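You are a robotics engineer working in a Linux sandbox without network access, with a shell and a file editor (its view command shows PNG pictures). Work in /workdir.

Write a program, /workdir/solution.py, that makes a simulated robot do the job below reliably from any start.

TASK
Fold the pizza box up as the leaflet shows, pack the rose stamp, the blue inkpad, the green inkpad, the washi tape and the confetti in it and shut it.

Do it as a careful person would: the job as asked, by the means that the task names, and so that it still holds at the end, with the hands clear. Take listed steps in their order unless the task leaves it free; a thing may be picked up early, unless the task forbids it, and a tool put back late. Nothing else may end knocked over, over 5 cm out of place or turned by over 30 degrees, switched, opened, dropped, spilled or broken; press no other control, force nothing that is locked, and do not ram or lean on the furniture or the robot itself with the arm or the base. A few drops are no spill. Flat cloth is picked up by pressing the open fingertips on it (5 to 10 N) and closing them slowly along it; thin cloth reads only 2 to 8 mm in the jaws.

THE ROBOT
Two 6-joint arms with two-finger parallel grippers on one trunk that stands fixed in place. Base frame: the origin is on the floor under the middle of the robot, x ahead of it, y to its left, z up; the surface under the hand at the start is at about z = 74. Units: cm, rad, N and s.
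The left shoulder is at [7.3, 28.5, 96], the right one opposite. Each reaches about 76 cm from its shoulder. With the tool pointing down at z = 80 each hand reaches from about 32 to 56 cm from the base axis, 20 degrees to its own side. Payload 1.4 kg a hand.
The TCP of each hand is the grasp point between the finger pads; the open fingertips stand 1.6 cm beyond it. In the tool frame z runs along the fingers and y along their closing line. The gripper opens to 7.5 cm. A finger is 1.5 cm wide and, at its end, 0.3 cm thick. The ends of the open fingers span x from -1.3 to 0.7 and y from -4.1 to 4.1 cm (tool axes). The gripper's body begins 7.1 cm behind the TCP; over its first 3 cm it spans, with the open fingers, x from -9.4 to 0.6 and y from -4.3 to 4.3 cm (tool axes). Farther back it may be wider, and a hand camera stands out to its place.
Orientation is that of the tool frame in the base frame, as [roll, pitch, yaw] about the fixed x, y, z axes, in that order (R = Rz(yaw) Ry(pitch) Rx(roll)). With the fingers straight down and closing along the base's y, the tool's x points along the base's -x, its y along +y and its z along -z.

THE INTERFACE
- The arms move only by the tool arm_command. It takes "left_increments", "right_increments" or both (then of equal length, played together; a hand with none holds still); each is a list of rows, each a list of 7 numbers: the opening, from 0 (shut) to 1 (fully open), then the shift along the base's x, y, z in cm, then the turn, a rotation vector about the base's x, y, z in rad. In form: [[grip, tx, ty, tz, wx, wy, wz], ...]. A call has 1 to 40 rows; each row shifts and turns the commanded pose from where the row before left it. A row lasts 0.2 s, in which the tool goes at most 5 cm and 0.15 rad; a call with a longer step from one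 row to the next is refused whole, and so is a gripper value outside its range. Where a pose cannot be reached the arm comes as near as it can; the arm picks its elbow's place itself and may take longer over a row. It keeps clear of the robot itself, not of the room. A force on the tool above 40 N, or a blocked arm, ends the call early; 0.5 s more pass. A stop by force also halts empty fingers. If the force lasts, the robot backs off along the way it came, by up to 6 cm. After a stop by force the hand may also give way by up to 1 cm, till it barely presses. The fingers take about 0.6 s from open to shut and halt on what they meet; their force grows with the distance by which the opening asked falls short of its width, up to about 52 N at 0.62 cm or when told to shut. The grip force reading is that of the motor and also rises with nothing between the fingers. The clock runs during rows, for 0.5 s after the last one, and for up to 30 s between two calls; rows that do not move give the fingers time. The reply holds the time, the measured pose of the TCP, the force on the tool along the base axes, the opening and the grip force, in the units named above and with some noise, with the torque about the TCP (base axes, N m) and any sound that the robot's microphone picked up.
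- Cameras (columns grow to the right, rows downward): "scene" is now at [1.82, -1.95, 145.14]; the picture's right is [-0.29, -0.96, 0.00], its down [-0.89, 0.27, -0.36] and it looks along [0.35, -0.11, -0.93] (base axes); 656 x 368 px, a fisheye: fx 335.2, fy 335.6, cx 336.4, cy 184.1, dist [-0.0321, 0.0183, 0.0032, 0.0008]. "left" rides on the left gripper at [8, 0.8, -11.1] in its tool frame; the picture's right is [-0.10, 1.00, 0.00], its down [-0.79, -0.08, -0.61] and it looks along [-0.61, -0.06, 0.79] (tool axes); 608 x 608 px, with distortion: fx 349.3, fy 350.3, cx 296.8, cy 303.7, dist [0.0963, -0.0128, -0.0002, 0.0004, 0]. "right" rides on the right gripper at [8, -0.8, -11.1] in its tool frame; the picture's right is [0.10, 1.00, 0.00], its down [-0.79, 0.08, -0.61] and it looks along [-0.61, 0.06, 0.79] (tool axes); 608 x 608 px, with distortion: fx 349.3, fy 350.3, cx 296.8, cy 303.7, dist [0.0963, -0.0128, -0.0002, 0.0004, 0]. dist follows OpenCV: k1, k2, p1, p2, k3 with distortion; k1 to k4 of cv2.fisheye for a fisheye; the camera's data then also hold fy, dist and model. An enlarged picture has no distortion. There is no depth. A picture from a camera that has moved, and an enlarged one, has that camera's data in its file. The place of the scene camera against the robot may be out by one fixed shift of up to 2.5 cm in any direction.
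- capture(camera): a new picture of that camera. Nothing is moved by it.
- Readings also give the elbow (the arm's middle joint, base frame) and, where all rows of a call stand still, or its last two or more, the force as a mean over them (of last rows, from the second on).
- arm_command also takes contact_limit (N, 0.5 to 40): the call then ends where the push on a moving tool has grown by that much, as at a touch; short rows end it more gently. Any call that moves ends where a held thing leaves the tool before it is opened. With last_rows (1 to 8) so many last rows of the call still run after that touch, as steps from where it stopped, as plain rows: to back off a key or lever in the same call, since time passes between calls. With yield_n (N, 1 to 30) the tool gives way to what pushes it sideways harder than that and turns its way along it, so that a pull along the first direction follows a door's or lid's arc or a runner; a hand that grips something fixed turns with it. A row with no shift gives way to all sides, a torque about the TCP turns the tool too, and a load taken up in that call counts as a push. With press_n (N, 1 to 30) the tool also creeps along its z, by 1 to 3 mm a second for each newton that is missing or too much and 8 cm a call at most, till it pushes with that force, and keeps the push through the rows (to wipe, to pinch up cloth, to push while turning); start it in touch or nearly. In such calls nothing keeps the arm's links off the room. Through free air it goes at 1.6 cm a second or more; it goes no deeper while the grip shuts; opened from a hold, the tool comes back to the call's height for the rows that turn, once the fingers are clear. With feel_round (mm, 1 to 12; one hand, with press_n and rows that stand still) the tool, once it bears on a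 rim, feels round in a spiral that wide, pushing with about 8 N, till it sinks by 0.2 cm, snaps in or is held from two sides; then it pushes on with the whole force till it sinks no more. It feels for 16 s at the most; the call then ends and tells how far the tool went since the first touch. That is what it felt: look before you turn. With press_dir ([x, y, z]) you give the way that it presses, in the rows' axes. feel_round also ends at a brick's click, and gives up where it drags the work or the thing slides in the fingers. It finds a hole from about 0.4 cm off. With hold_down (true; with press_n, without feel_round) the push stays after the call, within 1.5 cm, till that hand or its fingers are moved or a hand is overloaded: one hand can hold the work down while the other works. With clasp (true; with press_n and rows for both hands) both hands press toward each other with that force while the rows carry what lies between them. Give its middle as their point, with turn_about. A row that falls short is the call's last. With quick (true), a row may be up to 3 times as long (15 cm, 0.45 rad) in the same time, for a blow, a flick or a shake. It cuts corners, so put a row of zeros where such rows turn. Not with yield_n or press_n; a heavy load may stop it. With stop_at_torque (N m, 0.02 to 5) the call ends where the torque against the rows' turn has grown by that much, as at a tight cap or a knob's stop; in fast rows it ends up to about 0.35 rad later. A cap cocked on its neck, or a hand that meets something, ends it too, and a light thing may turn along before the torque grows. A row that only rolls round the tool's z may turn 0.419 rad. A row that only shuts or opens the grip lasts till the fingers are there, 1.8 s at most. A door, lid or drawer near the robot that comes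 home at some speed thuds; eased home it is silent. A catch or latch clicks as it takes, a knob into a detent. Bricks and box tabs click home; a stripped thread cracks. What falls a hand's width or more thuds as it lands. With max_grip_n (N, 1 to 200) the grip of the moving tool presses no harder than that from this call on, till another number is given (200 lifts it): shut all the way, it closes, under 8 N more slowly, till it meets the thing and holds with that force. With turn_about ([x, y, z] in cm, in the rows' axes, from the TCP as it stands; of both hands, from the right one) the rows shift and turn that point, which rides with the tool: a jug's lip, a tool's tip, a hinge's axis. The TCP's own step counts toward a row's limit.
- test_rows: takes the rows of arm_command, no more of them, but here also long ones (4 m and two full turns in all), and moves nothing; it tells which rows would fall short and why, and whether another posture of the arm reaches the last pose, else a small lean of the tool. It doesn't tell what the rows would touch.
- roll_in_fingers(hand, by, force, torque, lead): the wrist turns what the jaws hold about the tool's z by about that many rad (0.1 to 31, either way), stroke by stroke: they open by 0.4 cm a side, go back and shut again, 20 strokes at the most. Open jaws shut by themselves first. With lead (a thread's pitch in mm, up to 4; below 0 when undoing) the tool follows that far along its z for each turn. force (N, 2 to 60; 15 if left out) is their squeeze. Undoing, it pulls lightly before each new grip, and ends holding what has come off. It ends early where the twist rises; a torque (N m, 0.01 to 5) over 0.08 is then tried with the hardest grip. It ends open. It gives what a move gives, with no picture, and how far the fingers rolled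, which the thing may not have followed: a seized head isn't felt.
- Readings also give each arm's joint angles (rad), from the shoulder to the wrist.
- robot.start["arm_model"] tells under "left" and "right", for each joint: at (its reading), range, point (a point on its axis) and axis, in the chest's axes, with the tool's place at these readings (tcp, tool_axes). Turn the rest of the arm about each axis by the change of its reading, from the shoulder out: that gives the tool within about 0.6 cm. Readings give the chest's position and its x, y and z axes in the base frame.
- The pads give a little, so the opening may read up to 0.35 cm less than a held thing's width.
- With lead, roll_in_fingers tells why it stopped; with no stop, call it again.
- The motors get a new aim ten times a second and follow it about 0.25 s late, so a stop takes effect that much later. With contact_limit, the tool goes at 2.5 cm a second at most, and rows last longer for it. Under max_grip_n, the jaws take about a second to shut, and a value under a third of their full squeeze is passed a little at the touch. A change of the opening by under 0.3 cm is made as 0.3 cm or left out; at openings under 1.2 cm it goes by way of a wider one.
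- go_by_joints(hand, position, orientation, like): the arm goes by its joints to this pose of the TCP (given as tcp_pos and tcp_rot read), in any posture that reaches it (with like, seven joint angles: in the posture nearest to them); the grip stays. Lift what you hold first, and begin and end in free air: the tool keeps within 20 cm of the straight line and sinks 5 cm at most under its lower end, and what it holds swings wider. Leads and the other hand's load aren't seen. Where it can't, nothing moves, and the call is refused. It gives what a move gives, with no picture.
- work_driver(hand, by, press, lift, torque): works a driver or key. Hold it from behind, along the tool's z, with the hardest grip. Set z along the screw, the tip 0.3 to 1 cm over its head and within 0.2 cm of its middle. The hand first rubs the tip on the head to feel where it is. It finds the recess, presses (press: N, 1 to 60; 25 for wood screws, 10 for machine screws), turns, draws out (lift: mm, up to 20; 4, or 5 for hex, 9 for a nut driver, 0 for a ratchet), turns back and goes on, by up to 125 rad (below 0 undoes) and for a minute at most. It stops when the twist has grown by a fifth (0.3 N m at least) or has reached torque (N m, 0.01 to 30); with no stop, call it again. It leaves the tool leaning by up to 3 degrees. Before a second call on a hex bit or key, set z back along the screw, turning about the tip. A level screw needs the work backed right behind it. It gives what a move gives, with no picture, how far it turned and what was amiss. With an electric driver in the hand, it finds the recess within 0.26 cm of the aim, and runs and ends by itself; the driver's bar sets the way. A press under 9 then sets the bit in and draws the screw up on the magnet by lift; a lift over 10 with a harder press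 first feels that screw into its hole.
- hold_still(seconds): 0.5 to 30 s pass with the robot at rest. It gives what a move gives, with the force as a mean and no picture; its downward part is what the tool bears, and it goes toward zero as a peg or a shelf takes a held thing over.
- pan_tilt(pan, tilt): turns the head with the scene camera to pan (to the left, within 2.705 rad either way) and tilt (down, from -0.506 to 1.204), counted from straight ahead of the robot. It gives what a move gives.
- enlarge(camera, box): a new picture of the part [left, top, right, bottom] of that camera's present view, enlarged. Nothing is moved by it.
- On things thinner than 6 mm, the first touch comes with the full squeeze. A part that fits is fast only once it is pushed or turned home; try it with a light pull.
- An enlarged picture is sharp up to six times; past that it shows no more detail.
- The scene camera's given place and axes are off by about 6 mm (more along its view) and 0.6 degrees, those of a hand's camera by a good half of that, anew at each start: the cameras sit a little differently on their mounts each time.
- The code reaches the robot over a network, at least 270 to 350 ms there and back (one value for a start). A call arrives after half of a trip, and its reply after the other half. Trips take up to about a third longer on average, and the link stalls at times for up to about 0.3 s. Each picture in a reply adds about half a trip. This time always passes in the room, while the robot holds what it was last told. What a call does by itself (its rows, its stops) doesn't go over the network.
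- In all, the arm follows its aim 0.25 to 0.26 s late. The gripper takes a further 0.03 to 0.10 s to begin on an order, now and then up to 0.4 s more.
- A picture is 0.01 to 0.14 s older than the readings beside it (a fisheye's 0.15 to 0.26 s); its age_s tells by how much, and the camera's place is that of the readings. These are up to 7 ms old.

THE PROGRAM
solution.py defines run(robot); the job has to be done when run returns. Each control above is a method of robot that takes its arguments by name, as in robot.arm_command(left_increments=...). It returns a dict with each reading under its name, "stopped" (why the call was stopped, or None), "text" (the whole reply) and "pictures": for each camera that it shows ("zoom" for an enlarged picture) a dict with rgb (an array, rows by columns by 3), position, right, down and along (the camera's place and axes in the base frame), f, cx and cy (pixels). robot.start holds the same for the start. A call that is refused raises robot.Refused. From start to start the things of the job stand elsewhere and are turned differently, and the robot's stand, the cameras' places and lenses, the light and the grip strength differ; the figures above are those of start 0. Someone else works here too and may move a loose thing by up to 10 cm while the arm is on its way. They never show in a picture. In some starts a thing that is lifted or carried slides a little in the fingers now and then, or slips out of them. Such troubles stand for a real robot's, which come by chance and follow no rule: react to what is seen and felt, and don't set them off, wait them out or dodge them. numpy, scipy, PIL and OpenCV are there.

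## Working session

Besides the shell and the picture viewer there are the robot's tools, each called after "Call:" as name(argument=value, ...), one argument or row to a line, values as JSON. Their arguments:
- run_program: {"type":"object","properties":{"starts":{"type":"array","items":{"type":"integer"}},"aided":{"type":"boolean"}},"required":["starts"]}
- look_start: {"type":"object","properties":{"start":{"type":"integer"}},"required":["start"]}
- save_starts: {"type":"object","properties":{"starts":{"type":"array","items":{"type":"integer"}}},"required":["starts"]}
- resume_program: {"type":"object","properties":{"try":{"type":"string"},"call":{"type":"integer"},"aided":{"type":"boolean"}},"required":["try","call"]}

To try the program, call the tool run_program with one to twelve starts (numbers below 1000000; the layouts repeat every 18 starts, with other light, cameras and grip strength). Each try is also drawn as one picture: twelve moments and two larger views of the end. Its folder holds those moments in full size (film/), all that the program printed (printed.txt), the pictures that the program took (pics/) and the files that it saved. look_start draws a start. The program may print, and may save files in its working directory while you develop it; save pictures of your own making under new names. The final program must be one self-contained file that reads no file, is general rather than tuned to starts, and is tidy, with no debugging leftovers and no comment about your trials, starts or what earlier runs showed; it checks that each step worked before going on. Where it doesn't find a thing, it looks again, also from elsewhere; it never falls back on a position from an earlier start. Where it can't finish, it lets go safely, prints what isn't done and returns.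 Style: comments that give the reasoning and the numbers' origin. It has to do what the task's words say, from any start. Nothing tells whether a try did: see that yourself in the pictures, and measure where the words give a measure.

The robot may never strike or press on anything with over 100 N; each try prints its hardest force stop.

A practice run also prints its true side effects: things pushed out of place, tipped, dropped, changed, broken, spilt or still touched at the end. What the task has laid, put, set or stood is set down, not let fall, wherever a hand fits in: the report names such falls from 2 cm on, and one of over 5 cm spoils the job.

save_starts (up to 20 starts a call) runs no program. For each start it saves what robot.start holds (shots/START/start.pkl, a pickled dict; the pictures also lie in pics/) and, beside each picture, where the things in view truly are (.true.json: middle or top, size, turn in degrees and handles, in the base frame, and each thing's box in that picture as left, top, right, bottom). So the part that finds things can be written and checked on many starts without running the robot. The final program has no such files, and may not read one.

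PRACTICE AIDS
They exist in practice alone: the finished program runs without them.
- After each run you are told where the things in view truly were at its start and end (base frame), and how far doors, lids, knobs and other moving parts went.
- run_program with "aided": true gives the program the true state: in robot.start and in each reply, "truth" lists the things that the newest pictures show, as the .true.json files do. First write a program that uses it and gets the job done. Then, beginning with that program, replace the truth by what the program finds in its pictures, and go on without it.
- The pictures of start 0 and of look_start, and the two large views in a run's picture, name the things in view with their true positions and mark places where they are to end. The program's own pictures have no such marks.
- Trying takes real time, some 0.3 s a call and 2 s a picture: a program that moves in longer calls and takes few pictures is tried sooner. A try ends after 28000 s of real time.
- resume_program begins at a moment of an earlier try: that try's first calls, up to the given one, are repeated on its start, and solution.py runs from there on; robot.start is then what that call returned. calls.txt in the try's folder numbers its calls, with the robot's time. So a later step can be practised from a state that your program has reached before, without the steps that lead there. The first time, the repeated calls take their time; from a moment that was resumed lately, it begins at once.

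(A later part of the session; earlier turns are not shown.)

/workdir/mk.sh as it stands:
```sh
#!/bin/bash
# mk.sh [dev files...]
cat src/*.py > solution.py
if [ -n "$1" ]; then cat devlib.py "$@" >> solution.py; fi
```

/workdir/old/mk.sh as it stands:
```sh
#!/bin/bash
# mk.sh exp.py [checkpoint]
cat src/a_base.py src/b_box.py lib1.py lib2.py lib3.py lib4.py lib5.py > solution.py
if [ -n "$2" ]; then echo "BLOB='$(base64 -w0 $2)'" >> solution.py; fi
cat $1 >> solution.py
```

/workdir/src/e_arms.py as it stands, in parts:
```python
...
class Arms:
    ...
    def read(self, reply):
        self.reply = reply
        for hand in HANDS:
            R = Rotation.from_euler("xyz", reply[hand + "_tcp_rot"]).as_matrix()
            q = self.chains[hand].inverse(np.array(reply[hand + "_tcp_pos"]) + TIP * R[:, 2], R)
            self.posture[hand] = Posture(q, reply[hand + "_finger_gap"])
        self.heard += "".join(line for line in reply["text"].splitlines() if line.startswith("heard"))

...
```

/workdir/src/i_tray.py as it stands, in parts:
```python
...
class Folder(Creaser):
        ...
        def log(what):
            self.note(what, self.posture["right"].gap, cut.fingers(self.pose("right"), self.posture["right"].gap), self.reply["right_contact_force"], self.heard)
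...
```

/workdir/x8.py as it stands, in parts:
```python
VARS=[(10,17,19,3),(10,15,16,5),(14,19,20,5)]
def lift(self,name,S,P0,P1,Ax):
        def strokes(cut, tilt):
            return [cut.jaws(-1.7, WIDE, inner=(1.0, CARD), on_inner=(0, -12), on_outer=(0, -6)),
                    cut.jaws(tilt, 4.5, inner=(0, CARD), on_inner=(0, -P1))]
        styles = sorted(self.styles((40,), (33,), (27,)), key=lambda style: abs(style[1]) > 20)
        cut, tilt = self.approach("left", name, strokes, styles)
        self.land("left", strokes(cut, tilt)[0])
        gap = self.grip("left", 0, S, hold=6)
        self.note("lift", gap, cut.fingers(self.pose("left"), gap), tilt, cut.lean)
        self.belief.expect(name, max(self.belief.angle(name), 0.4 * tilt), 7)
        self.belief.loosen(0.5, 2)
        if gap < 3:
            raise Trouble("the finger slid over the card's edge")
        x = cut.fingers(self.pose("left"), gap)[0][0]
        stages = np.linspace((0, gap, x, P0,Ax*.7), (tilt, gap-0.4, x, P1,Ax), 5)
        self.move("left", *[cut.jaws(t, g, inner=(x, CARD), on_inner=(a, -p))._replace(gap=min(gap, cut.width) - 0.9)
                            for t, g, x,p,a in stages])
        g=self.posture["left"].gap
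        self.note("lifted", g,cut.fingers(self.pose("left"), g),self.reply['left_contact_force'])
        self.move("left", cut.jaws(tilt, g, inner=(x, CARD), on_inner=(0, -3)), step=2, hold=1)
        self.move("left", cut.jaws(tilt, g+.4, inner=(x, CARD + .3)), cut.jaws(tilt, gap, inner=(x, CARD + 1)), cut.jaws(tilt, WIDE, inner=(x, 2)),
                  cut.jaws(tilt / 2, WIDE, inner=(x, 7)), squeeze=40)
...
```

Call:
run_program(
  starts=[9,12,32,17],
  aided=true,
)

```text
start 9: the program ran to its end; ended at 212 s after 99 calls; force stops 0; side effects: none; picture: runs/091_start9/film.png
truly, at the start (base frame, cm): pizza box middle [39.2, 20.8, 74.1], turned -5.0 degrees; rose stamp middle [40.3, -10.1, 75.4], turned 1.0 degrees; pizza box inside top [39.2, 20.9, 74.2], turned -5.0 degrees; blue inkpad middle [40.6, -2.9, 75.3], turned -7.0 degrees; green inkpad middle [47.7, -3.3, 75.3], turned 0.0 degrees; washi tape middle [47.4, -10.5, 75.3], turned -4.0 degrees; confetti middle [43.2, -17.5, 75.4], turned -4.0 degrees; pizza box left front ear middle [27.8, 12.0, 74.1], turned to -0.0 degrees (shut 90.0, open 0.0); pizza box left side middle [28.5, 21.6, 74.1], turned to -0.0 degrees (shut 90.0, open 0.0); pizza box wall top middle [38.2, 8.3, 74.1], turned to -0.0 degrees (shut 90.0, open 0.0); pizza box front wall middle [38.4, 11.1, 74.1], turned to -0.0 degrees (shut 90.0, open 0.0); pizza box inner wall middle [38.0, 5.5, 74.1], turned to -0.0 degrees (shut 90.0, open 0.0); folded cream t-shirt middle [56.2, -40.5, 77.1], turned -89.0 degrees; folded cream t-shirt middle [56.5, -40.1, 75.0], turned -91.0 degrees; pizza box left back ear middle [29.3, 31.2, 74.1], turned to 0.0 degrees (shut 90.0, open 0.0); pizza box right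 front ear middle [49.1, 10.2, 74.1], turned to -0.0 degrees (shut 90.0, open 0.0)
truly, at the end (base frame, cm): pizza box middle [39.5, 20.6, 74.1], turned -4.0 degrees; rose stamp middle [40.3, -10.1, 75.4], turned 1.0 degrees; pizza box inside top [39.6, 20.8, 74.2], turned -4.0 degrees; blue inkpad middle [40.6, -2.9, 75.3], turned -7.0 degrees; green inkpad middle [47.7, -3.3, 75.3], turned 0.0 degrees; washi tape middle [47.4, -10.5, 75.3], turned -4.0 degrees; confetti middle [43.2, -17.5, 75.4], turned -4.0 degrees; pizza box left lid wing middle [31.4, 40.5, 74.1], turned to 0.5 degrees (shut 90.0, open 0.0); pizza box lid flap middle [41.7, 48.0, 75.0], turned to 24.5 degrees (shut 90.0, open 0.0); pizza box lid middle [41.0, 39.4, 74.1], turned to -0.0 degrees (shut 90.0, open 0.0); pizza box left back ear middle [29.6, 31.0, 74.1], turned to 0.2 degrees (shut 90.0, open 0.0); pizza box back wall middle [40.3, 30.3, 74.1], turned to 0.0 degrees (shut 90.0, open 0.0); pizza box right lid wing middle [50.5, 39.0, 74.9], turned to 22.3 degrees (shut 90.0, open 0.0); pizza box left side middle [28.9, 21.5, 74.1], turned to 0.2 degrees (shut 90.0, open 0.0); pizza box right back ear middle [50.9, 29.4, 74.3], turned to 0.3 degrees (shut 90.0, open 0.0); folded cream t-shirt middle [56.2, -40.5, 77.1], turned -89.0 degrees
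truly, parts that move: pizza box left front ear turns from 90 (shut) to 0 (open) degrees: -0 at the start, -0 to -0 on the way, -0 at the end; pizza box left side turns from 90 (shut) to 0 (open) degrees: -0 at the start, -0 to 0.2 on the way, 0.2 at the end; pizza box wall top turns from 90 (shut) to 0 (open) degrees: -0 at the start, -0 to -0 on the way, -0 at the end; pizza box front wall turns from 90 (shut) to 0 (open) degrees: -0 at the start, -0 to 0.1 on the way, 0.1 at the end; pizza box inner wall turns from 90 (shut) to 0 (open) degrees: -0 at the start, -0 to -0 on the way, -0 at the end; pizza box left back ear turns from 90 (shut) to 0 (open) degrees: 0 at the start, 0 to 0.2 on the way, 0.2 at the end; pizza box right front ear turns from 90 (shut) to 0 (open) degrees: -0 at the start, -0 to 0.2 on the way, 0.2 at the end; pizza box left lid wing turns from 90 (shut) to 0 (open) degrees: 0 at the start, 0 to 0.5 on the way, 0.5 at the end

start 12: the program ran to its end; ended at 192 s after 86 calls; force stops 2, the hardest at 44 N; side effects: none; picture: runs/091_start12/film.png
truly, at the start (base frame, cm): pizza box middle [31.8, 14.5, 74.1], turned -19.0 degrees; rose stamp middle [44.3, -18.0, 75.4], turned -176.0 degrees; pizza box inside top [31.9, 14.6, 74.2], turned -19.0 degrees; blue inkpad middle [44.3, -25.2, 75.3], turned 175.0 degrees; green inkpad middle [37.1, -25.1, 75.3], turned -178.0 degrees; washi tape middle [37.2, -17.9, 75.3], turned 179.0 degrees; confetti middle [41.1, -10.8, 75.4], turned 179.0 degrees; pizza box front wall middle [28.7, 5.3, 74.1], turned to -0.0 degrees (shut 90.0, open 0.0); pizza box wall top middle [27.8, 2.6, 74.1], turned to -0.0 degrees (shut 90.0, open 0.0); pizza box inner wall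 middle [26.9, -0.1, 74.1], turned to -0.0 degrees (shut 90.0, open 0.0); pizza box left front ear middle [18.6, 8.7, 74.1], turned to -0.0 degrees (shut 90.0, open 0.0); pizza box left side middle [21.7, 17.9, 74.1], turned to -0.0 degrees (shut 90.0, open 0.0); pizza box right front ear middle [38.8, 1.8, 74.1], turned to -0.0 degrees (shut 90.0, open 0.0); gift goods tray middle [40.9, -18.0, 74.6], turned 179.0 degrees; pizza box right side middle [42.0, 11.0, 74.1], turned to -0.0 degrees (shut 90.0, open 0.0); pizza box back wall middle [34.9, 23.6, 74.1], turned to -0.0 degrees (shut 90.0, open 0.0)
truly, at the end (base frame, cm): pizza box middle [33.7, 13.8, 74.1], turned -19.0 degrees; rose stamp middle [44.3, -18.0, 75.4], turned -176.0 degrees; pizza box inside top [33.7, 13.9, 74.3], turned -19.0 degrees; blue inkpad middle [44.3, -25.2, 75.3], turned 175.0 degrees; green inkpad middle [37.1, -25.1, 75.3], turned -178.0 degrees; washi tape middle [37.2, -17.9, 75.3], turned 179.0 degrees; confetti middle [41.1, -10.8, 75.4], turned 179.0 degrees; pizza box left lid wing middle [30.6, 35.0, 74.1], turned to 0.5 degrees (shut 90.0, open 0.0); pizza box lid flap middle [42.4, 39.7, 75.0], turned to 25.4 degrees (shut 90.0, open 0.0); folded cream t-shirt middle [51.2, -45.5, 77.1], turned -89.0 degrees; pizza box left back ear middle [26.6, 26.2, 74.1], turned to 0.2 degrees (shut 90.0, open 0.0); pizza box lid middle [39.7, 31.6, 74.1], turned to -0.1 degrees (shut 90.0, open 0.0); folded cream t-shirt middle [51.5, -45.1, 75.0], turned -91.0 degrees; pizza box back wall middle [36.7, 22.9, 74.1], turned to 0.0 degrees (shut 90.0, open 0.0); pizza box right lid wing middle [48.8, 28.9, 74.8], turned to 20.7 degrees (shut 90.0, open 0.0); pizza box left side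 middle [23.5, 17.2, 74.1], turned to 0.2 degrees (shut 90.0, open 0.0)
truly, parts that move: pizza box front wall turns from 90 (shut) to 0 (open) degrees: -0 at the start, -0 to 0.1 on the way, 0.1 at the end; pizza box wall top turns from 90 (shut) to 0 (open) degrees: -0 at the start, -0 to -0 on the way, -0 at the end; pizza box inner wall turns from 90 (shut) to 0 (open) degrees: -0 at the start, -0 to -0 on the way, -0 at the end; pizza box left front ear turns from 90 (shut) to 0 (open) degrees: -0 at the start, -0 to -0 on the way, -0 at the end; pizza box left side turns from 90 (shut) to 0 (open) degrees: -0 at the start, -0 to 0.2 on the way, 0.2 at the end; pizza box right front ear turns from 90 (shut) to 0 (open) degrees: -0 at the start, -0 to 0.1 on the way, 0.1 at the end; pizza box right side turns from 90 (shut) to 0 (open) degrees: -0 at the start, -0 to 17.1 on the way, 12.8 at the end; pizza box back wall turns from 90 (shut) to 0 (open) degrees: -0 at the start, -0.1 to 0.1 on the way, 0 at the end

start 32: the program ran to its end; ended at 179 s after 84 calls; force stops 2, the hardest at 47 N; side effects: none; picture: runs/091_start32/film.png
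truly, at the start (base frame, cm): pizza box middle [32.3, 19.2, 74.1], turned -8.0 degrees; rose stamp middle [38.6, -7.1, 75.4], turned -108.0 degrees; pizza box inside top [32.4, 19.4, 74.2], turned -8.0 degrees; blue inkpad middle [45.4, -9.7, 75.3], turned -117.0 degrees; green inkpad middle [42.5, -16.3, 75.3], turned -109.0 degrees; washi tape middle [35.9, -13.6, 75.3], turned -113.0 degrees; confetti middle [30.7, -7.4, 75.4], turned -113.0 degrees; pizza box right side middle [42.9, 17.7, 74.1], turned to -0.0 degrees (shut 90.0, open 0.0); gift goods tray middle [37.3, -10.2, 74.6], turned -113.0 degrees; pizza box back wall middle [33.7, 28.8, 74.1], turned to -0.0 degrees (shut 90.0, open 0.0); pizza box right back ear middle [44.3, 27.2, 74.1], turned to 0.0 degrees (shut 90.0, open 0.0); pizza box front wall middle [30.9, 9.7, 74.1], turned to -0.0 degrees (shut 90.0, open 0.0); pizza box right front ear middle [41.5, 8.1, 74.1], turned to -0.0 degrees (shut 90.0, open 0.0); pizza box wall top middle [30.5, 6.8, 74.1], turned to -0.0 degrees (shut 90.0, open 0.0); pizza box left side middle [21.7, 20.8, 74.1], turned to -0.0 degrees (shut 90.0, open 0.0); pizza box left back ear middle [23.1, 30.2, 74.1], turned to 0.0 degrees (shut 90.0, open 0.0)
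truly, at the end (base frame, cm): pizza box middle [35.7, 19.1, 74.1], turned -10.0 degrees; rose stamp middle [38.6, -7.1, 75.4], turned -108.0 degrees; pizza box inside top [35.7, 19.3, 74.3], turned -10.0 degrees; blue inkpad middle [45.4, -9.7, 75.3], turned -117.0 degrees; green inkpad middle [42.5, -16.3, 75.3], turned -109.0 degrees; washi tape middle [35.9, -13.6, 75.3], turned -113.0 degrees; confetti middle [30.7, -7.4, 75.4], turned -113.0 degrees; pizza box left lid wing middle [29.6, 39.7, 74.1], turned to 0.3 degrees (shut 90.0, open 0.0); pizza box lid flap middle [40.6, 46.1, 74.9], turned to 22.1 degrees (shut 90.0, open 0.0); pizza box lid middle [39.0, 37.7, 74.1], turned to -0.1 degrees (shut 90.0, open 0.0); pizza box left back ear middle [26.9, 30.5, 74.1], turned to 0.1 degrees (shut 90.0, open 0.0); pizza box back wall middle [37.4, 28.6, 74.1], turned to 0.0 degrees (shut 90.0, open 0.0); pizza box right lid wing middle [48.5, 36.3, 74.8], turned to 19.1 degrees (shut 90.0, open 0.0); pizza box left side middle [25.1, 21.0, 74.1], turned to 0.2 degrees (shut 90.0, open 0.0); folded cream t-shirt middle [51.2, -40.5, 77.1], turned -89.0 degrees; folded cream t-shirt middle [51.5, -40.1, 75.0], turned -91.0 degrees
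truly, parts that move: pizza box right side turns from 90 (shut) to 0 (open) degrees: -0 at the start, -0 to 21.9 on the way, 19.3 at the end; pizza box back wall turns from 90 (shut) to 0 (open) degrees: -0 at the start, -0.3 to 0.2 on the way, 0 at the end; pizza box right back ear turns from 90 (shut) to 0 (open) degrees: 0 at the start, 0 to 0.2 on the way, 0.2 at the end; pizza box front wall turns from 90 (shut) to 0 (open) degrees: -0 at the start, -0 to 0.1 on the way, 0.1 at the end; pizza box right front ear turns from 90 (shut) to 0 (open) degrees: -0 at the start, -0 to 0.1 on the way, 0.1 at the end; pizza box wall top turns from 90 (shut) to 0 (open) degrees: -0 at the start, -0 to -0 on the way, -0 at the end; pizza box left side turns from 90 (shut) to 0 (open) degrees: -0 at the start, -0 to 0.2 on the way, 0.2 at the end; pizza box left back ear turns from 90 (shut) to 0 (open) degrees: 0 at the start, 0 to 0.1 on the way, 0.1 at the end

start 17: the program ran to its end; ended at 186 s after 85 calls; force stops 0; side effects: none; picture: runs/091_start17/film.png
truly, at the start (base frame, cm): pizza box middle [33.4, 18.1, 74.1], turned -10.0 degrees; rose stamp middle [30.9, -12.0, 75.4], turned -16.0 degrees; pizza box inside top [33.4, 18.2, 74.2], turned -10.0 degrees; blue inkpad middle [33.2, -5.2, 75.3], turned -24.0 degrees; green inkpad middle [40.0, -7.8, 75.3], turned -17.0 degrees; washi tape middle [37.5, -14.5, 75.3], turned -21.0 degrees; confetti middle [31.5, -20.0, 75.4], turned -21.0 degrees; gift goods tray middle [34.1, -13.2, 74.6], turned -21.0 degrees; pizza box front wall middle [31.7, 8.6, 74.1], turned to -0.0 degrees (shut 90.0, open 0.0); pizza box left front ear middle [21.1, 10.4, 74.1], turned to -0.0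 degrees (shut 90.0, open 0.0); pizza box wall top middle [31.2, 5.8, 74.1], turned to -0.0 degrees (shut 90.0, open 0.0); pizza box inner wall middle [30.7, 3.0, 74.1], turned to -0.0 degrees (shut 90.0, open 0.0); pizza box left side middle [22.8, 20.0, 74.1], turned to -0.0 degrees (shut 90.0, open 0.0); pizza box right front ear middle [42.2, 6.7, 74.1], turned to -0.0 degrees (shut 90.0, open 0.0); pizza box right side middle [43.9, 16.2, 74.1], turned to -0.0 degrees (shut 90.0, open 0.0); pizza box left back ear middle [24.5, 29.4, 74.1], turned to 0.0 degrees (shut 90.0, open 0.0)
truly, at the end (base frame, cm): pizza box middle [33.7, 17.9, 74.1], turned -9.0 degrees; rose stamp middle [30.9, -12.0, 75.4], turned -16.0 degrees; pizza box inside top [33.8, 18.1, 74.2], turned -9.0 degrees; blue inkpad middle [33.2, -5.2, 75.3], turned -24.0 degrees; green inkpad middle [40.0, -7.8, 75.3], turned -17.0 degrees; washi tape middle [37.5, -14.5, 75.3], turned -21.0 degrees; confetti middle [31.5, -20.0, 75.4], turned -21.0 degrees; pizza box left lid wing middle [27.2, 38.4, 74.1], turned to 0.5 degrees (shut 90.0, open 0.0); pizza box lid flap middle [38.0, 45.0, 74.9], turned to 20.9 degrees (shut 90.0, open 0.0); pizza box lid middle [36.7, 36.5, 74.1], turned to -0.0 degrees (shut 90.0, open 0.0); pizza box left back ear middle [24.7, 29.1, 74.1], turned to 0.2 degrees (shut 90.0, open 0.0); pizza box back wall middle [35.2, 27.4, 74.1], turned to 0.0 degrees (shut 90.0, open 0.0); folded cream t-shirt middle [51.2, -40.5, 77.1], turned -89.0 degrees; pizza box right lid wing middle [46.2, 35.4, 74.8], turned to 21.4 degrees (shut 90.0, open 0.0); folded cream t-shirt middle [51.5, -40.1, 75.0], turned -91.0 degrees; pizza box left side middle [23.2, 19.6, 74.1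], turned to 0.1 degrees (shut 90.0, open 0.0)
truly, parts that move: pizza box front wall turns from 90 (shut) to 0 (open) degrees: -0 at the start, -0 to 0.5 on the way, 0.1 at the end; pizza box left front ear turns from 90 (shut) to 0 (open) degrees: -0 at the start, -0 to -0 on the way, -0 at the end; pizza box wall top turns from 90 (shut) to 0 (open) degrees: -0 at the start, -0 to -0 on the way, -0 at the end; pizza box inner wall turns from 90 (shut) to 0 (open) degrees: -0 at the start, -0 to -0 on the way, -0 at the end; pizza box left side turns from 90 (shut) to 0 (open) degrees: -0 at the start, -0 to 0.1 on the way, 0.1 at the end; pizza box right front ear turns from 90 (shut) to 0 (open) degrees: -0 at the start, -0 to 0.1 on the way, 0.1 at the end; pizza box right side turns from 90 (shut) to 0 (open) degrees: -0 at the start, -0 to 59.9 on the way, 31.3 at the end; pizza box left back ear turns from 90 (shut) to 0 (open) degrees: 0 at the start, 0 to 0.2 on the way, 0.2 at the end
```

```bash
cd /workdir; cat > sl.sh <<'E'
for d in runs/$1_start*; do echo "## $d"; grep -E "VAR|lifted|RESULT|STOP|trying" $d/log.txt | sed 's/^[0-9/]* //; s/ \[[^]]*\] z7.*//; s/STOP in move:[0-9]* < \(lift:[0-9]*\).*rows \([0-9]*\).*/STOP \1 rows \2/; s/trying again: //; s/(left hand).*at//; s/(the readings.*//' | awk '/^VAR/{printf "\n"} {printf "%s ;; ", $0}' | sed 's/VAR //; s/lifted //; s/RESULT |//'| cut -c1-200; echo; done
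E
bash sl.sh 091
```

```text
## runs/091_start12

flap [10 15 16 5] | flap=0 ;; 3.7 [[0.67 0.01] [-2.28 2.25]] [1.2 2.7 17.6] | flap=8 ;;  flap=8 ;; 
flap [14 19 20 5] | flap=8 ;; 4.22 [[0.25 -0.05] [-3.05 2.59]] [0.5 4.7 21.7] | flap=54 ;;  flap=26 ;; 
wingR [14 19 20 5] | wingR=0 ;;  STOP lift:2477 rows 5 ;; stopped in row 5 (left hand): the arm was blocked; the commanded pose is now the measured one ;;  wingR=21 ;; 
sideR [10 17 19 3] | sideR=0 ;;  STOP lift:2477 rows 5 ;; stopped in row 5  41 N  ;;  sideR=0 ;; 
sideR [10 15 16 5] | sideR=0 ;;  STOP lift:2477 rows 5 ;; stopped in row 5  44 N  ;;  sideR=7 ;; 

## runs/091_start17

flap [10 15 16 5] | flap=0 ;; 3.8 [[1.08 0.01] [-1.99 2.25]] [-0.1 2 19.3] | flap=1 ;;  flap=1 ;; 
flap [14 19 20 5] | flap=1 ;; 4.48 [[0.26 -0.08] [-3.27 2.69]] [2.1 6.4 18.8] | flap=48 ;;  flap=21 ;; 
wingR [14 19 20 5] | wingR=0 ;;  STOP lift:2477 rows 6 ;; stopped in row 6 (left hand): the arm was blocked; the commanded pose is now the measured one ;;  wingR=21 ;; 
sideR [10 17 19 3] | sideR=0 ;;  STOP lift:2477 rows 5 ;; stopped in row 5 (left hand): the arm was blocked (hand on something outside); the commanded pose is now the measured one ;;  sideR=0 ;; 
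sideR [10 15 16 5] | sideR=0 ;; 4.56 [[1.05 -0.71] [-2.61 2]] [-3.9 4.3 26.6] | sideR=60 ;;  sideR=60 ;; 

## runs/091_start32

flap [10 17 19 3] | flap=0 ;; 4.83 [[0.47 -0.06] [-3.33 2.92]] [0 5.3 16.3] | flap=51 ;;  flap=22 ;; 
wingR [10 15 16 5] | wingR=0 ;; 3.46 [[0.78 -0.49] [-1.99 1.59]] [0 0.1 21.3] | wingR=9 ;;  wingR=8 ;; 
wingR [14 19 20 5] | wingR=8 ;; 3.99 [[0.35 -0.58] [-2.84 1.82]] [2.8 2.6 25] | wingR=49 ;;  wingR=19 ;; 
sideR [14 19 20 5] | sideR=0 ;;  STOP lift:2477 rows 5 ;; stopped in row 5  47 N  ;;  sideR=0 ;; 
sideR [10 17 19 3] | sideR=0 ;;  STOP lift:2477 rows 5 ;; stopped in row 5  42 N  ;;  sideR=14 ;; 

## runs/091_start9

flap [10 15 16 5] | flap=0 ;; 3.7 [[0.75 -0.22] [-2.24 1.96]] [2.6 2.9 16.1] | flap=6 ;;  flap=6 ;; 
flap [14 19 20 5] | flap=6 ;; 4.15 [[0.31 -0.34] [-2.99 2.17]] [-0.4 5.9 20.8] | flap=52 ;;  flap=25 ;; 
wingR [14 19 20 5] | wingR=0 ;;  STOP lift:2477 rows 5 ;; stopped in row 5 (left hand): the arm was blocked (hand on something outside); the commanded pose is now the measured one ;;  wingR=15 ;; 
wingR [10 17 19 3] | wingR=15 ;;  STOP lift:2477 rows 5 ;; stopped in row 5 (left hand): the arm was blocked; the commanded pose is now the measured one ;;  wingR=22 ;; 
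sideR [10 17 19 3] | sideR=0 ;; 4.35 [[1.09 -0.68] [-2.52 1.75]] [0.2 1 24.1] | sideR=2 ;;  sideR=2 ;; 
sideR [10 15 16 5] | sideR=2 ;;  STOP lift:2477 rows 5 ;; stopped in row 5 (left hand): the arm was blocked (hand on something outside); the commanded pose is now the measured one ;;  sideR=2 ;; 
```

```bash
cd /workdir; python - <<'E'
s=open('x8.py').read()
s=s.replace("VARS=[(10,17,19,3),(10,15,16,5),(14,19,20,5)]","VARS=[(14,19,18,4,11),(15,19,16,4,16)]").replace("%3]","%2]").replace("P1,Ax):","P1,Ax,n):").replace("P1,Ax), 5)","P1,Ax), n)")
open('x8.py','w').write(s)
E
./mk.sh x8.py
```

```text
(no output)
```

Call:
run_program(
  starts=[9,12,32,17],
  aided=true,
)

```text
start 9: the program ran to its end; ended at 222 s after 97 calls; force stops 0; side effects: none; picture: runs/092_start9/film.png
truly, at the start (base frame, cm): pizza box middle [39.2, 20.8, 74.1], turned -5.0 degrees; rose stamp middle [40.3, -10.1, 75.4], turned 1.0 degrees; pizza box inside top [39.2, 20.9, 74.2], turned -5.0 degrees; blue inkpad middle [40.6, -2.9, 75.3], turned -7.0 degrees; green inkpad middle [47.7, -3.3, 75.3], turned 0.0 degrees; washi tape middle [47.4, -10.5, 75.3], turned -4.0 degrees; confetti middle [43.2, -17.5, 75.4], turned -4.0 degrees; pizza box left front ear middle [27.8, 12.0, 74.1], turned to -0.0 degrees (shut 90.0, open 0.0); pizza box left side middle [28.5, 21.6, 74.1], turned to -0.0 degrees (shut 90.0, open 0.0); pizza box wall top middle [38.2, 8.3, 74.1], turned to -0.0 degrees (shut 90.0, open 0.0); pizza box front wall middle [38.4, 11.1, 74.1], turned to -0.0 degrees (shut 90.0, open 0.0); pizza box inner wall middle [38.0, 5.5, 74.1], turned to -0.0 degrees (shut 90.0, open 0.0); folded cream t-shirt middle [56.2, -40.5, 77.1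], turned -89.0 degrees; folded cream t-shirt middle [56.5, -40.1, 75.0], turned -91.0 degrees; pizza box left back ear middle [29.3, 31.2, 74.1], turned to 0.0 degrees (shut 90.0, open 0.0); pizza box right front ear middle [49.1, 10.2, 74.1], turned to -0.0 degrees (shut 90.0, open 0.0)
truly, at the end (base frame, cm): pizza box middle [40.3, 20.2, 74.1], turned -5.0 degrees; rose stamp middle [40.3, -10.1, 75.4], turned 1.0 degrees; pizza box inside top [40.3, 20.3, 74.2], turned -5.0 degrees; blue inkpad middle [40.6, -2.9, 75.3], turned -7.0 degrees; green inkpad middle [47.7, -3.3, 75.3], turned 0.0 degrees; washi tape middle [47.4, -10.5, 75.3], turned -4.0 degrees; confetti middle [43.2, -17.5, 75.4], turned -4.0 degrees; pizza box left lid wing middle [32.3, 40.1, 74.1], turned to 0.5 degrees (shut 90.0, open 0.0); pizza box lid flap middle [42.6, 47.6, 74.9], turned to 20.4 degrees (shut 90.0, open 0.0); pizza box left back ear middle [30.5, 30.6, 74.1], turned to 0.3 degrees (shut 90.0, open 0.0); pizza box lid middle [41.9, 39.0, 74.1], turned to -0.0 degrees (shut 90.0, open 0.0); pizza box back wall middle [41.1, 29.8, 74.1], turned to 0.0 degrees (shut 90.0, open 0.0); pizza box right lid wing middle [51.5, 38.5, 74.7], turned to 15.9 degrees (shut 90.0, open 0.0); pizza box left side middle [29.6, 21.1, 74.1], turned to 0.2 degrees (shut 90.0, open 0.0); pizza box right back ear middle [51.7, 28.8, 74.9], turned to 0.3 degrees (shut 90.0, open 0.0); folded cream t-shirt middle [56.2, -40.5, 77.1], turned -89.0 degrees
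truly, parts that move: pizza box left front ear turns from 90 (shut) to 0 (open) degrees: -0 at the start, -0 to -0 on the way, -0 at the end; pizza box left side turns from 90 (shut) to 0 (open) degrees: -0 at the start, -0 to 0.2 on the way, 0.2 at the end; pizza box wall top turns from 90 (shut) to 0 (open) degrees: -0 at the start, -0 to -0 on the way, -0 at the end; pizza box front wall turns from 90 (shut) to 0 (open) degrees: -0 at the start, -0 to 0.2 on the way, 0.2 at the end; pizza box inner wall turns from 90 (shut) to 0 (open) degrees: -0 at the start, -0 to -0 on the way, -0 at the end; pizza box left back ear turns from 90 (shut) to 0 (open) degrees: 0 at the start, 0 to 0.3 on the way, 0.3 at the end; pizza box right front ear turns from 90 (shut) to 0 (open) degrees: -0 at the start, -0 to 0.1 on the way, 0.1 at the end; pizza box left lid wing turns from 90 (shut) to 0 (open) degrees: 0 at the start, 0 to 0.5 on the way, 0.5 at the end

start 12: the program ran to its end; ended at 221 s after 95 calls; force stops 3, the hardest at 51 N; side effects: none; picture: runs/092_start12/film.png
truly, at the start (base frame, cm): pizza box middle [31.8, 14.5, 74.1], turned -19.0 degrees; rose stamp middle [44.3, -18.0, 75.4], turned -176.0 degrees; pizza box inside top [31.9, 14.6, 74.2], turned -19.0 degrees; blue inkpad middle [44.3, -25.2, 75.3], turned 175.0 degrees; green inkpad middle [37.1, -25.1, 75.3], turned -178.0 degrees; washi tape middle [37.2, -17.9, 75.3], turned 179.0 degrees; confetti middle [41.1, -10.8, 75.4], turned 179.0 degrees; pizza box front wall middle [28.7, 5.3, 74.1], turned to -0.0 degrees (shut 90.0, open 0.0); pizza box wall top middle [27.8, 2.6, 74.1], turned to -0.0 degrees (shut 90.0, open 0.0); pizza box inner wall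 middle [26.9, -0.1, 74.1], turned to -0.0 degrees (shut 90.0, open 0.0); pizza box left front ear middle [18.6, 8.7, 74.1], turned to -0.0 degrees (shut 90.0, open 0.0); pizza box left side middle [21.7, 17.9, 74.1], turned to -0.0 degrees (shut 90.0, open 0.0); pizza box right front ear middle [38.8, 1.8, 74.1], turned to -0.0 degrees (shut 90.0, open 0.0); gift goods tray middle [40.9, -18.0, 74.6], turned 179.0 degrees; pizza box right side middle [42.0, 11.0, 74.1], turned to -0.0 degrees (shut 90.0, open 0.0); pizza box back wall middle [34.9, 23.6, 74.1], turned to -0.0 degrees (shut 90.0, open 0.0)
truly, at the end (base frame, cm): pizza box middle [33.8, 12.9, 74.1], turned -17.0 degrees; rose stamp middle [44.3, -18.1, 75.4], turned -177.0 degrees; pizza box inside top [33.9, 13.0, 74.3], turned -17.0 degrees; blue inkpad middle [44.4, -25.3, 75.3], turned 175.0 degrees; green inkpad middle [37.2, -25.1, 75.3], turned -178.0 degrees; washi tape middle [37.2, -17.9, 75.3], turned 178.0 degrees; confetti middle [41.1, -10.8, 75.4], turned 178.0 degrees; pizza box left lid wing middle [30.2, 34.0, 74.1], turned to 0.4 degrees (shut 90.0, open 0.0); pizza box lid flap middle [41.9, 39.1, 75.0], turned to 25.3 degrees (shut 90.0, open 0.0); folded cream t-shirt middle [51.2, -45.5, 77.1], turned -89.0 degrees; pizza box lid middle [39.4, 30.9, 74.1], turned to -0.0 degrees (shut 90.0, open 0.0); pizza box left back ear middle [26.4, 25.2, 74.1], turned to 0.2 degrees (shut 90.0, open 0.0); folded cream t-shirt middle [51.5, -45.1, 75.0], turned -91.0 degrees; pizza box back wall middle [36.7, 22.1, 74.1], turned to 0.0 degrees (shut 90.0, open 0.0); pizza box right lid wing middle [48.7, 28.4, 74.5], turned to 10.5 degrees (shut 90.0, open 0.0); pizza box left side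 middle [23.6, 16.0, 74.1], turned to 0.2 degrees (shut 90.0, open 0.0)
truly, parts that move: pizza box front wall turns from 90 (shut) to 0 (open) degrees: -0 at the start, -0 to 0.2 on the way, 0.2 at the end; pizza box wall top turns from 90 (shut) to 0 (open) degrees: -0 at the start, -0 to -0 on the way, 0 at the end; pizza box inner wall turns from 90 (shut) to 0 (open) degrees: -0 at the start, -0 to -0 on the way, 0 at the end; pizza box left front ear turns from 90 (shut) to 0 (open) degrees: -0 at the start, -0 to -0 on the way, -0 at the end; pizza box left side turns from 90 (shut) to 0 (open) degrees: -0 at the start, -0 to 0.2 on the way, 0.2 at the end; pizza box right front ear turns from 90 (shut) to 0 (open) degrees: -0 at the start, -0 to 0.1 on the way, 0.1 at the end; pizza box right side turns from 90 (shut) to 0 (open) degrees: -0 at the start, -0 to 16.1 on the way, 13.4 at the end; pizza box back wall turns from 90 (shut) to 0 (open) degrees: -0 at the start, -0.2 to 0.3 on the way, 0 at the end

start 32: the program ran to its end; ended at 217 s after 96 calls; force stops 0; side effects: none; picture: runs/092_start32/film.png
truly, at the start (base frame, cm): pizza box middle [32.3, 19.2, 74.1], turned -8.0 degrees; rose stamp middle [38.6, -7.1, 75.4], turned -108.0 degrees; pizza box inside top [32.4, 19.4, 74.2], turned -8.0 degrees; blue inkpad middle [45.4, -9.7, 75.3], turned -117.0 degrees; green inkpad middle [42.5, -16.3, 75.3], turned -109.0 degrees; washi tape middle [35.9, -13.6, 75.3], turned -113.0 degrees; confetti middle [30.7, -7.4, 75.4], turned -113.0 degrees; pizza box right side middle [42.9, 17.7, 74.1], turned to -0.0 degrees (shut 90.0, open 0.0); gift goods tray middle [37.3, -10.2, 74.6], turned -113.0 degrees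; pizza box back wall middle [33.7, 28.8, 74.1], turned to -0.0 degrees (shut 90.0, open 0.0); pizza box right back ear middle [44.3, 27.2, 74.1], turned to 0.0 degrees (shut 90.0, open 0.0); pizza box front wall middle [30.9, 9.7, 74.1], turned to -0.0 degrees (shut 90.0, open 0.0); pizza box right front ear middle [41.5, 8.1, 74.1], turned to -0.0 degrees (shut 90.0, open 0.0); pizza box wall top middle [30.5, 6.8, 74.1], turned to -0.0 degrees (shut 90.0, open 0.0); pizza box left side middle [21.7, 20.8, 74.1], turned to -0.0 degrees (shut 90.0, open 0.0); pizza box left back ear middle [23.1, 30.2, 74.1], turned to 0.0 degrees (shut 90.0, open 0.0)
truly, at the end (base frame, cm): pizza box middle [33.9, 18.6, 74.1], turned -9.0 degrees; rose stamp middle [38.6, -7.3, 75.4], turned -107.0 degrees; pizza box inside top [33.9, 18.8, 74.2], turned -9.0 degrees; blue inkpad middle [45.3, -9.8, 75.3], turned -116.0 degrees; green inkpad middle [42.6, -16.5, 75.3], turned -109.0 degrees; washi tape middle [35.9, -13.8, 75.3], turned -112.0 degrees; confetti middle [30.7, -7.6, 75.4], turned -112.0 degrees; pizza box left lid wing middle [27.2, 39.0, 74.1], turned to 0.5 degrees (shut 90.0, open 0.0); pizza box lid flap middle [38.0, 45.7, 75.2], turned to 28.6 degrees (shut 90.0, open 0.0); pizza box lid middle [36.7, 37.3, 74.1], turned to -0.0 degrees (shut 90.0, open 0.0); pizza box left back ear middle [24.7, 29.7, 74.1], turned to 0.1 degrees (shut 90.0, open 0.0); pizza box back wall middle [35.3, 28.2, 74.1], turned to 0.0 degrees (shut 90.0, open 0.0); pizza box right lid wing middle [46.1, 36.2, 74.9], turned to 24.3 degrees (shut 90.0, open 0.0); folded cream t-shirt middle [51.2, -40.5, 77.1], turned -89.0 degrees; pizza box left side middle [23.3, 20.2, 74.1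], turned to 0.1 degrees (shut 90.0, open 0.0); pizza box right back ear middle [45.7, 26.5, 75.0], turned to 0.3 degrees (shut 90.0, open 0.0)
truly, parts that move: pizza box right side turns from 90 (shut) to 0 (open) degrees: -0 at the start, -0 to 19.9 on the way, 19.9 at the end; pizza box back wall turns from 90 (shut) to 0 (open) degrees: -0 at the start, -0.3 to 0.1 on the way, 0 at the end; pizza box right back ear turns from 90 (shut) to 0 (open) degrees: 0 at the start, 0 to 0.3 on the way, 0.3 at the end; pizza box front wall turns from 90 (shut) to 0 (open) degrees: -0 at the start, -0 to 0.5 on the way, 0.3 at the end; pizza box right front ear turns from 90 (shut) to 0 (open) degrees: -0 at the start, -0 to 0.1 on the way, 0 at the end; pizza box wall top turns from 90 (shut) to 0 (open) degrees: -0 at the start, -0 to -0 on the way, -0 at the end; pizza box left side turns from 90 (shut) to 0 (open) degrees: -0 at the start, -0 to 0.1 on the way, 0.1 at the end; pizza box left back ear turns from 90 (shut) to 0 (open) degrees: 0 at the start, 0 to 0.1 on the way, 0.1 at the end

start 17: the program ran to its end; ended at 220 s after 97 calls; force stops 0; side effects: none; picture: runs/092_start17/film.png
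truly, at the start (base frame, cm): pizza box middle [33.4, 18.1, 74.1], turned -10.0 degrees; rose stamp middle [30.9, -12.0, 75.4], turned -16.0 degrees; pizza box inside top [33.4, 18.2, 74.2], turned -10.0 degrees; blue inkpad middle [33.2, -5.2, 75.3], turned -24.0 degrees; green inkpad middle [40.0, -7.8, 75.3], turned -17.0 degrees; washi tape middle [37.5, -14.5, 75.3], turned -21.0 degrees; confetti middle [31.5, -20.0, 75.4], turned -21.0 degrees; gift goods tray middle [34.1, -13.2, 74.6], turned -21.0 degrees; pizza box front wall middle [31.7, 8.6, 74.1], turned to -0.0 degrees (shut 90.0, open 0.0); pizza box left front ear middle [21.1, 10.4, 74.1], turned to -0.0 degrees (shut 90.0, open 0.0); pizza box wall top middle [31.2, 5.8, 74.1], turned to -0.0 degrees (shut 90.0, open 0.0); pizza box inner wall middle [30.7, 3.0, 74.1], turned to -0.0 degrees (shut 90.0, open 0.0); pizza box left side middle [22.8, 20.0, 74.1], turned to -0.0 degrees (shut 90.0, open 0.0); pizza box right front ear middle [42.2, 6.7, 74.1], turned to -0.0 degrees (shut 90.0, open 0.0); pizza box right side middle [43.9, 16.2, 74.1], turned to -0.0 degrees (shut 90.0, open 0.0); pizza box left back ear middle [24.5, 29.4, 74.1], turned to 0.0 degrees (shut 90.0, open 0.0)
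truly, at the end (base frame, cm): pizza box middle [33.8, 17.5, 74.1], turned -9.0 degrees; rose stamp middle [30.8, -12.3, 75.4], turned -15.0 degrees; pizza box inside top [33.8, 17.6, 74.2], turned -9.0 degrees; blue inkpad middle [33.1, -5.5, 75.3], turned -24.0 degrees; green inkpad middle [39.8, -7.9, 75.3], turned -16.0 degrees; washi tape middle [37.5, -14.7, 75.3], turned -20.0 degrees; confetti middle [31.5, -20.2, 75.4], turned -20.0 degrees; pizza box left lid wing middle [27.3, 38.0, 74.1], turned to 0.6 degrees (shut 90.0, open 0.0); pizza box lid flap middle [38.2, 44.5, 75.2], turned to 29.6 degrees (shut 90.0, open 0.0); pizza box lid middle [36.8, 36.1, 74.1], turned to -0.0 degrees (shut 90.0, open 0.0); pizza box left back ear middle [24.8, 28.7, 74.1], turned to 0.1 degrees (shut 90.0, open 0.0); pizza box back wall middle [35.4, 27.0, 74.1], turned to 0.0 degrees (shut 90.0, open 0.0); pizza box right lid wing middle [46.2, 34.9, 75.1], turned to 30.8 degrees (shut 90.0, open 0.0); folded cream t-shirt middle [51.2, -40.5, 77.1], turned -89.0 degrees; folded cream t-shirt middle [51.5, -40.1, 75.0], turned -91.0 degrees; pizza box left side middle [23.2, 19.2, 74.1], turned to 0.2 degrees (shut 90.0, open 0.0)
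truly, parts that move: pizza box front wall turns from 90 (shut) to 0 (open) degrees: -0 at the start, -0 to 0.3 on the way, 0.2 at the end; pizza box left front ear turns from 90 (shut) to 0 (open) degrees: -0 at the start, -0 to -0 on the way, -0 at the end; pizza box wall top turns from 90 (shut) to 0 (open) degrees: -0 at the start, -0 to -0 on the way, -0 at the end; pizza box inner wall turns from 90 (shut) to 0 (open) degrees: -0 at the start, -0 to -0 on the way, -0 at the end; pizza box left side turns from 90 (shut) to 0 (open) degrees: -0 at the start, -0 to 0.2 on the way, 0.2 at the end; pizza box right front ear turns from 90 (shut) to 0 (open) degrees: -0 at the start, -0 to 0.1 on the way, 0.1 at the end; pizza box right side turns from 90 (shut) to 0 (open) degrees: -0 at the start, -0 to 16.9 on the way, 16.9 at the end; pizza box left back ear turns from 90 (shut) to 0 (open) degrees: 0 at the start, 0 to 0.1 on the way, 0.1 at the end
```

```bash
cd /workdir; bash sl.sh 092
```

```text
## runs/092_start12

flap [15 19 16 4 16] | flap=0 ;; 3.81 [[0.24 0.05] [-2.77 2.38]] [1.1 5 14.3] | flap=12 ;;  flap=12 ;; 
flap [14 19 18 4 11] | flap=12 ;; 3.94 [[-0.02 0.05] [-3.12 2.48]] [3.6 5.5 17.4] | flap=54 ;;  flap=26 ;; 
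wingR [14 19 18 4 11] | wingR=0 ;;  STOP in move:985 < land:1283 < lift:2468 < attempt:1518 rows 7 tip [47.03 29.91 74.18] z [-0.04 0.01 -1] F [0.0, -0.1, -0.9] q [0.12 0.79 1.64 0.74 1.57 -1.83] call
wingR [15 19 16 4 16] | wingR=0 ;;  STOP lift:2477 rows 16 ;; stopped in row 16 (left hand): the arm was blocked (hand on something outside); the commanded pose is now the measured one ;;  wingR=10 ;;
sideR [15 19 16 4 16] | sideR=0 ;;  STOP lift:2477 rows 16 ;; stopped in row 14  42 N  ;;  sideR=0 ;; 
sideR [14 19 18 4 11] | sideR=0 ;;  STOP lift:2477 rows 11 ;; stopped in row 11  51 N  ;;  sideR=6 ;; 

## runs/092_start17

flap [15 19 16 4 16] | flap=0 ;; 4 [[0.05 0.12] [-3.07 2.62]] [3.6 4.7 15.7] | flap=41 ;;  flap=17 ;; 
flap [14 19 18 4 11] | flap=17 ;; 3.84 [[-0.06 0.07] [-3.03 2.5]] [3.6 5.5 17.8] | flap=62 ;;  flap=30 ;; 
wingR [14 19 18 4 11] | wingR=0 ;;  STOP lift:2477 rows 11 ;; stopped in row 11 (left hand): the arm was blocked (hand on something outside); the commanded pose is now the measured one ;;  wingR=17 ;;
wingR [15 19 16 4 16] | wingR=17 ;; 3.84 [[0.46 -0.22] [-2.57 2.13]] [4.9 0.8 16.8] | wingR=61 ;;  wingR=31 ;; 
sideR [15 19 16 4 16] | sideR=0 ;;  STOP lift:2477 rows 16 ;; stopped in row 16 (left hand): the arm was blocked (hand on something outside); the commanded pose is now the measured one ;;  sideR=0 ;; 
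sideR [14 19 18 4 11] | sideR=0 ;;  STOP lift:2477 rows 11 ;; stopped in row 11 (left hand): the arm was blocked; the commanded pose is now the measured one ;;  sideR=12 ;; 

## runs/092_start32

flap [14 19 18 4 11] | flap=0 ;; 4.2 [[0.24 -0.08] [-3.06 2.51]] [2 4.4 16.6] | flap=42 ;;  flap=16 ;; 
flap [15 19 16 4 16] | flap=16 ;; 3.88 [[-0 -0.02] [-3.06 2.37]] [1.8 5.9 15.3] | flap=58 ;;  flap=29 ;; 
wingR [15 19 16 4 16] | wingR=0 ;; 3.74 [[0.73 -0.39] [-2.25 1.87]] [2.8 -0.5 16.9] | wingR=10 ;;  wingR=10 ;; 
wingR [14 19 18 4 11] | wingR=10 ;; 3.99 [[0.42 -0.42] [-2.75 2.01]] [5.5 0.3 18] | wingR=52 ;;  wingR=24 ;; 
sideR [14 19 18 4 11] | sideR=0 ;;  STOP lift:2477 rows 11 ;; stopped in row 11 (left hand): the arm was blocked (hand on something outside); the commanded pose is now the measured one ;;  sideR=0 ;; 
sideR [15 19 16 4 16] | sideR=0 ;;  STOP lift:2477 rows 16 ;; stopped in row 16 (left hand): the arm was blocked; the commanded pose is now the measured one ;;  sideR=8 ;; 

## runs/092_start9

flap [14 19 18 4 11] | flap=0 ;; 3.5 [[-0.01 -0.25] [-2.79 1.88]] [1.1 6.7 16.9] | flap=9 ;;  flap=9 ;; 
flap [15 19 16 4 16] | flap=9 ;; 4 [[0.18 -0.16] [-2.98 2.29]] [-1.7 5.7 15.3] | flap=48 ;;  flap=20 ;; 
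wingR [15 19 16 4 16] | wingR=1 ;; 3.42 [[0.65 -0.54] [-2.1 1.49]] [4.1 0.2 15] | wingR=6 ;;  wingR=6 ;; 
wingR [14 19 18 4 11] | wingR=6 ;;  STOP lift:2477 rows 11 ;; stopped in row 11 (left hand): the arm was blocked; the commanded pose is now the measured one ;;  wingR=16 ;; 
sideR [14 19 18 4 11] | sideR=0 ;;  STOP lift:2477 rows 11 ;; stopped in row 11 (left hand): the arm was blocked (hand on something outside); the commanded pose is now the measured one ;;  sideR=0 ;; 
sideR [15 19 16 4 16] | sideR=0 ;;  STOP lift:2477 rows 16 ;; stopped in row 16 (left hand): the arm was blocked; the commanded pose is now the measured one ;;  sideR=9 ;; 
```

```bash
cd /workdir; ls; wc -l src/*.py; cat mk.sh rs.sh sm.sh; cat x5.py
```

```text
ck0.pkl
dev0.py
devlib.py
fake.py
lib.py
mk.sh
mont.py
old
pics
rs.sh
runs
shots
sl.sh
sm.sh
solution.py
src
st_lift.py
start0
t1.py
t10.py
t11.py
t12.py
t13.py
t14.py
t15.py
t16.py
t17.py
t18.py
t19.py
t2.py
t3.py
t4.py
t5.py
t6.py
t7.py
t8.py
t9.py
w
x1.py
x2.py
x3.py
x4.py
x5.py
x6.py
x7.py
x8.py
   184 src/a_base.py
   122 src/b_box.py
   270 src/c_vision.py
   217 src/d_belief.py
   254 src/e_arms.py
   126 src/f_eyes.py
    72 src/g_section.py
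   281 src/h_crease.py
   268 src/i_tray.py
   234 src/j_lid.py
   267 src/k_goods.py
    59 src/l_run.py
  2354 total
#!/bin/bash
# mk.sh [dev files...]
cat src/*.py > solution.py
if [ -n "$1" ]; then cat devlib.py "$@" >> solution.py; fi
#!/bin/bash
# rs.sh devfile run call
echo "RUN,CALL='$2',$3" > w/args.py; ./mk.sh w/args.py $1; python -c "import ast;ast.parse(open('solution.py').read())"; date
#!/bin/bash
# summary of troubles in a run folder
for d in "$@"; do echo "## $d"; grep -E "=====|trying again|STOP|ROUTE|not done|folded, packed|Error|while letting|lid is|False" $d/log.txt | sed 's/ | .*\(\[[^]]*\]\) z/ \1 z/' | cut -c1-${W:-170}; done
_real_run=run
_Job=Job
@guarded
def run(robot):
    global Job
    j=devjob(robot,_Job); Job=lambda rb: j
    st=j.see_through
    def see_through(step):
        FOCUS.clear(); FOCUS.update({'fold_sides':{'sideL','sideR'},'fold_ears':{'earBL','earBR','earFL','earFR'},'fold_front':{'front','top','inner'},'fold_back':{'back','lid','flap','wingL','wingR'},'shut':{'back','lid','flap'}}.get(step.__name__,()))
        j.note('=====',step.__name__); return st(step)
    j.see_through=see_through
    rd=j.read
    def read(r):
        rd(r)
        if r['time']>2600: raise RuntimeError('too long')
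    j.read=read
    _real_run(robot); j.note('END'); snap(j,'end')
```

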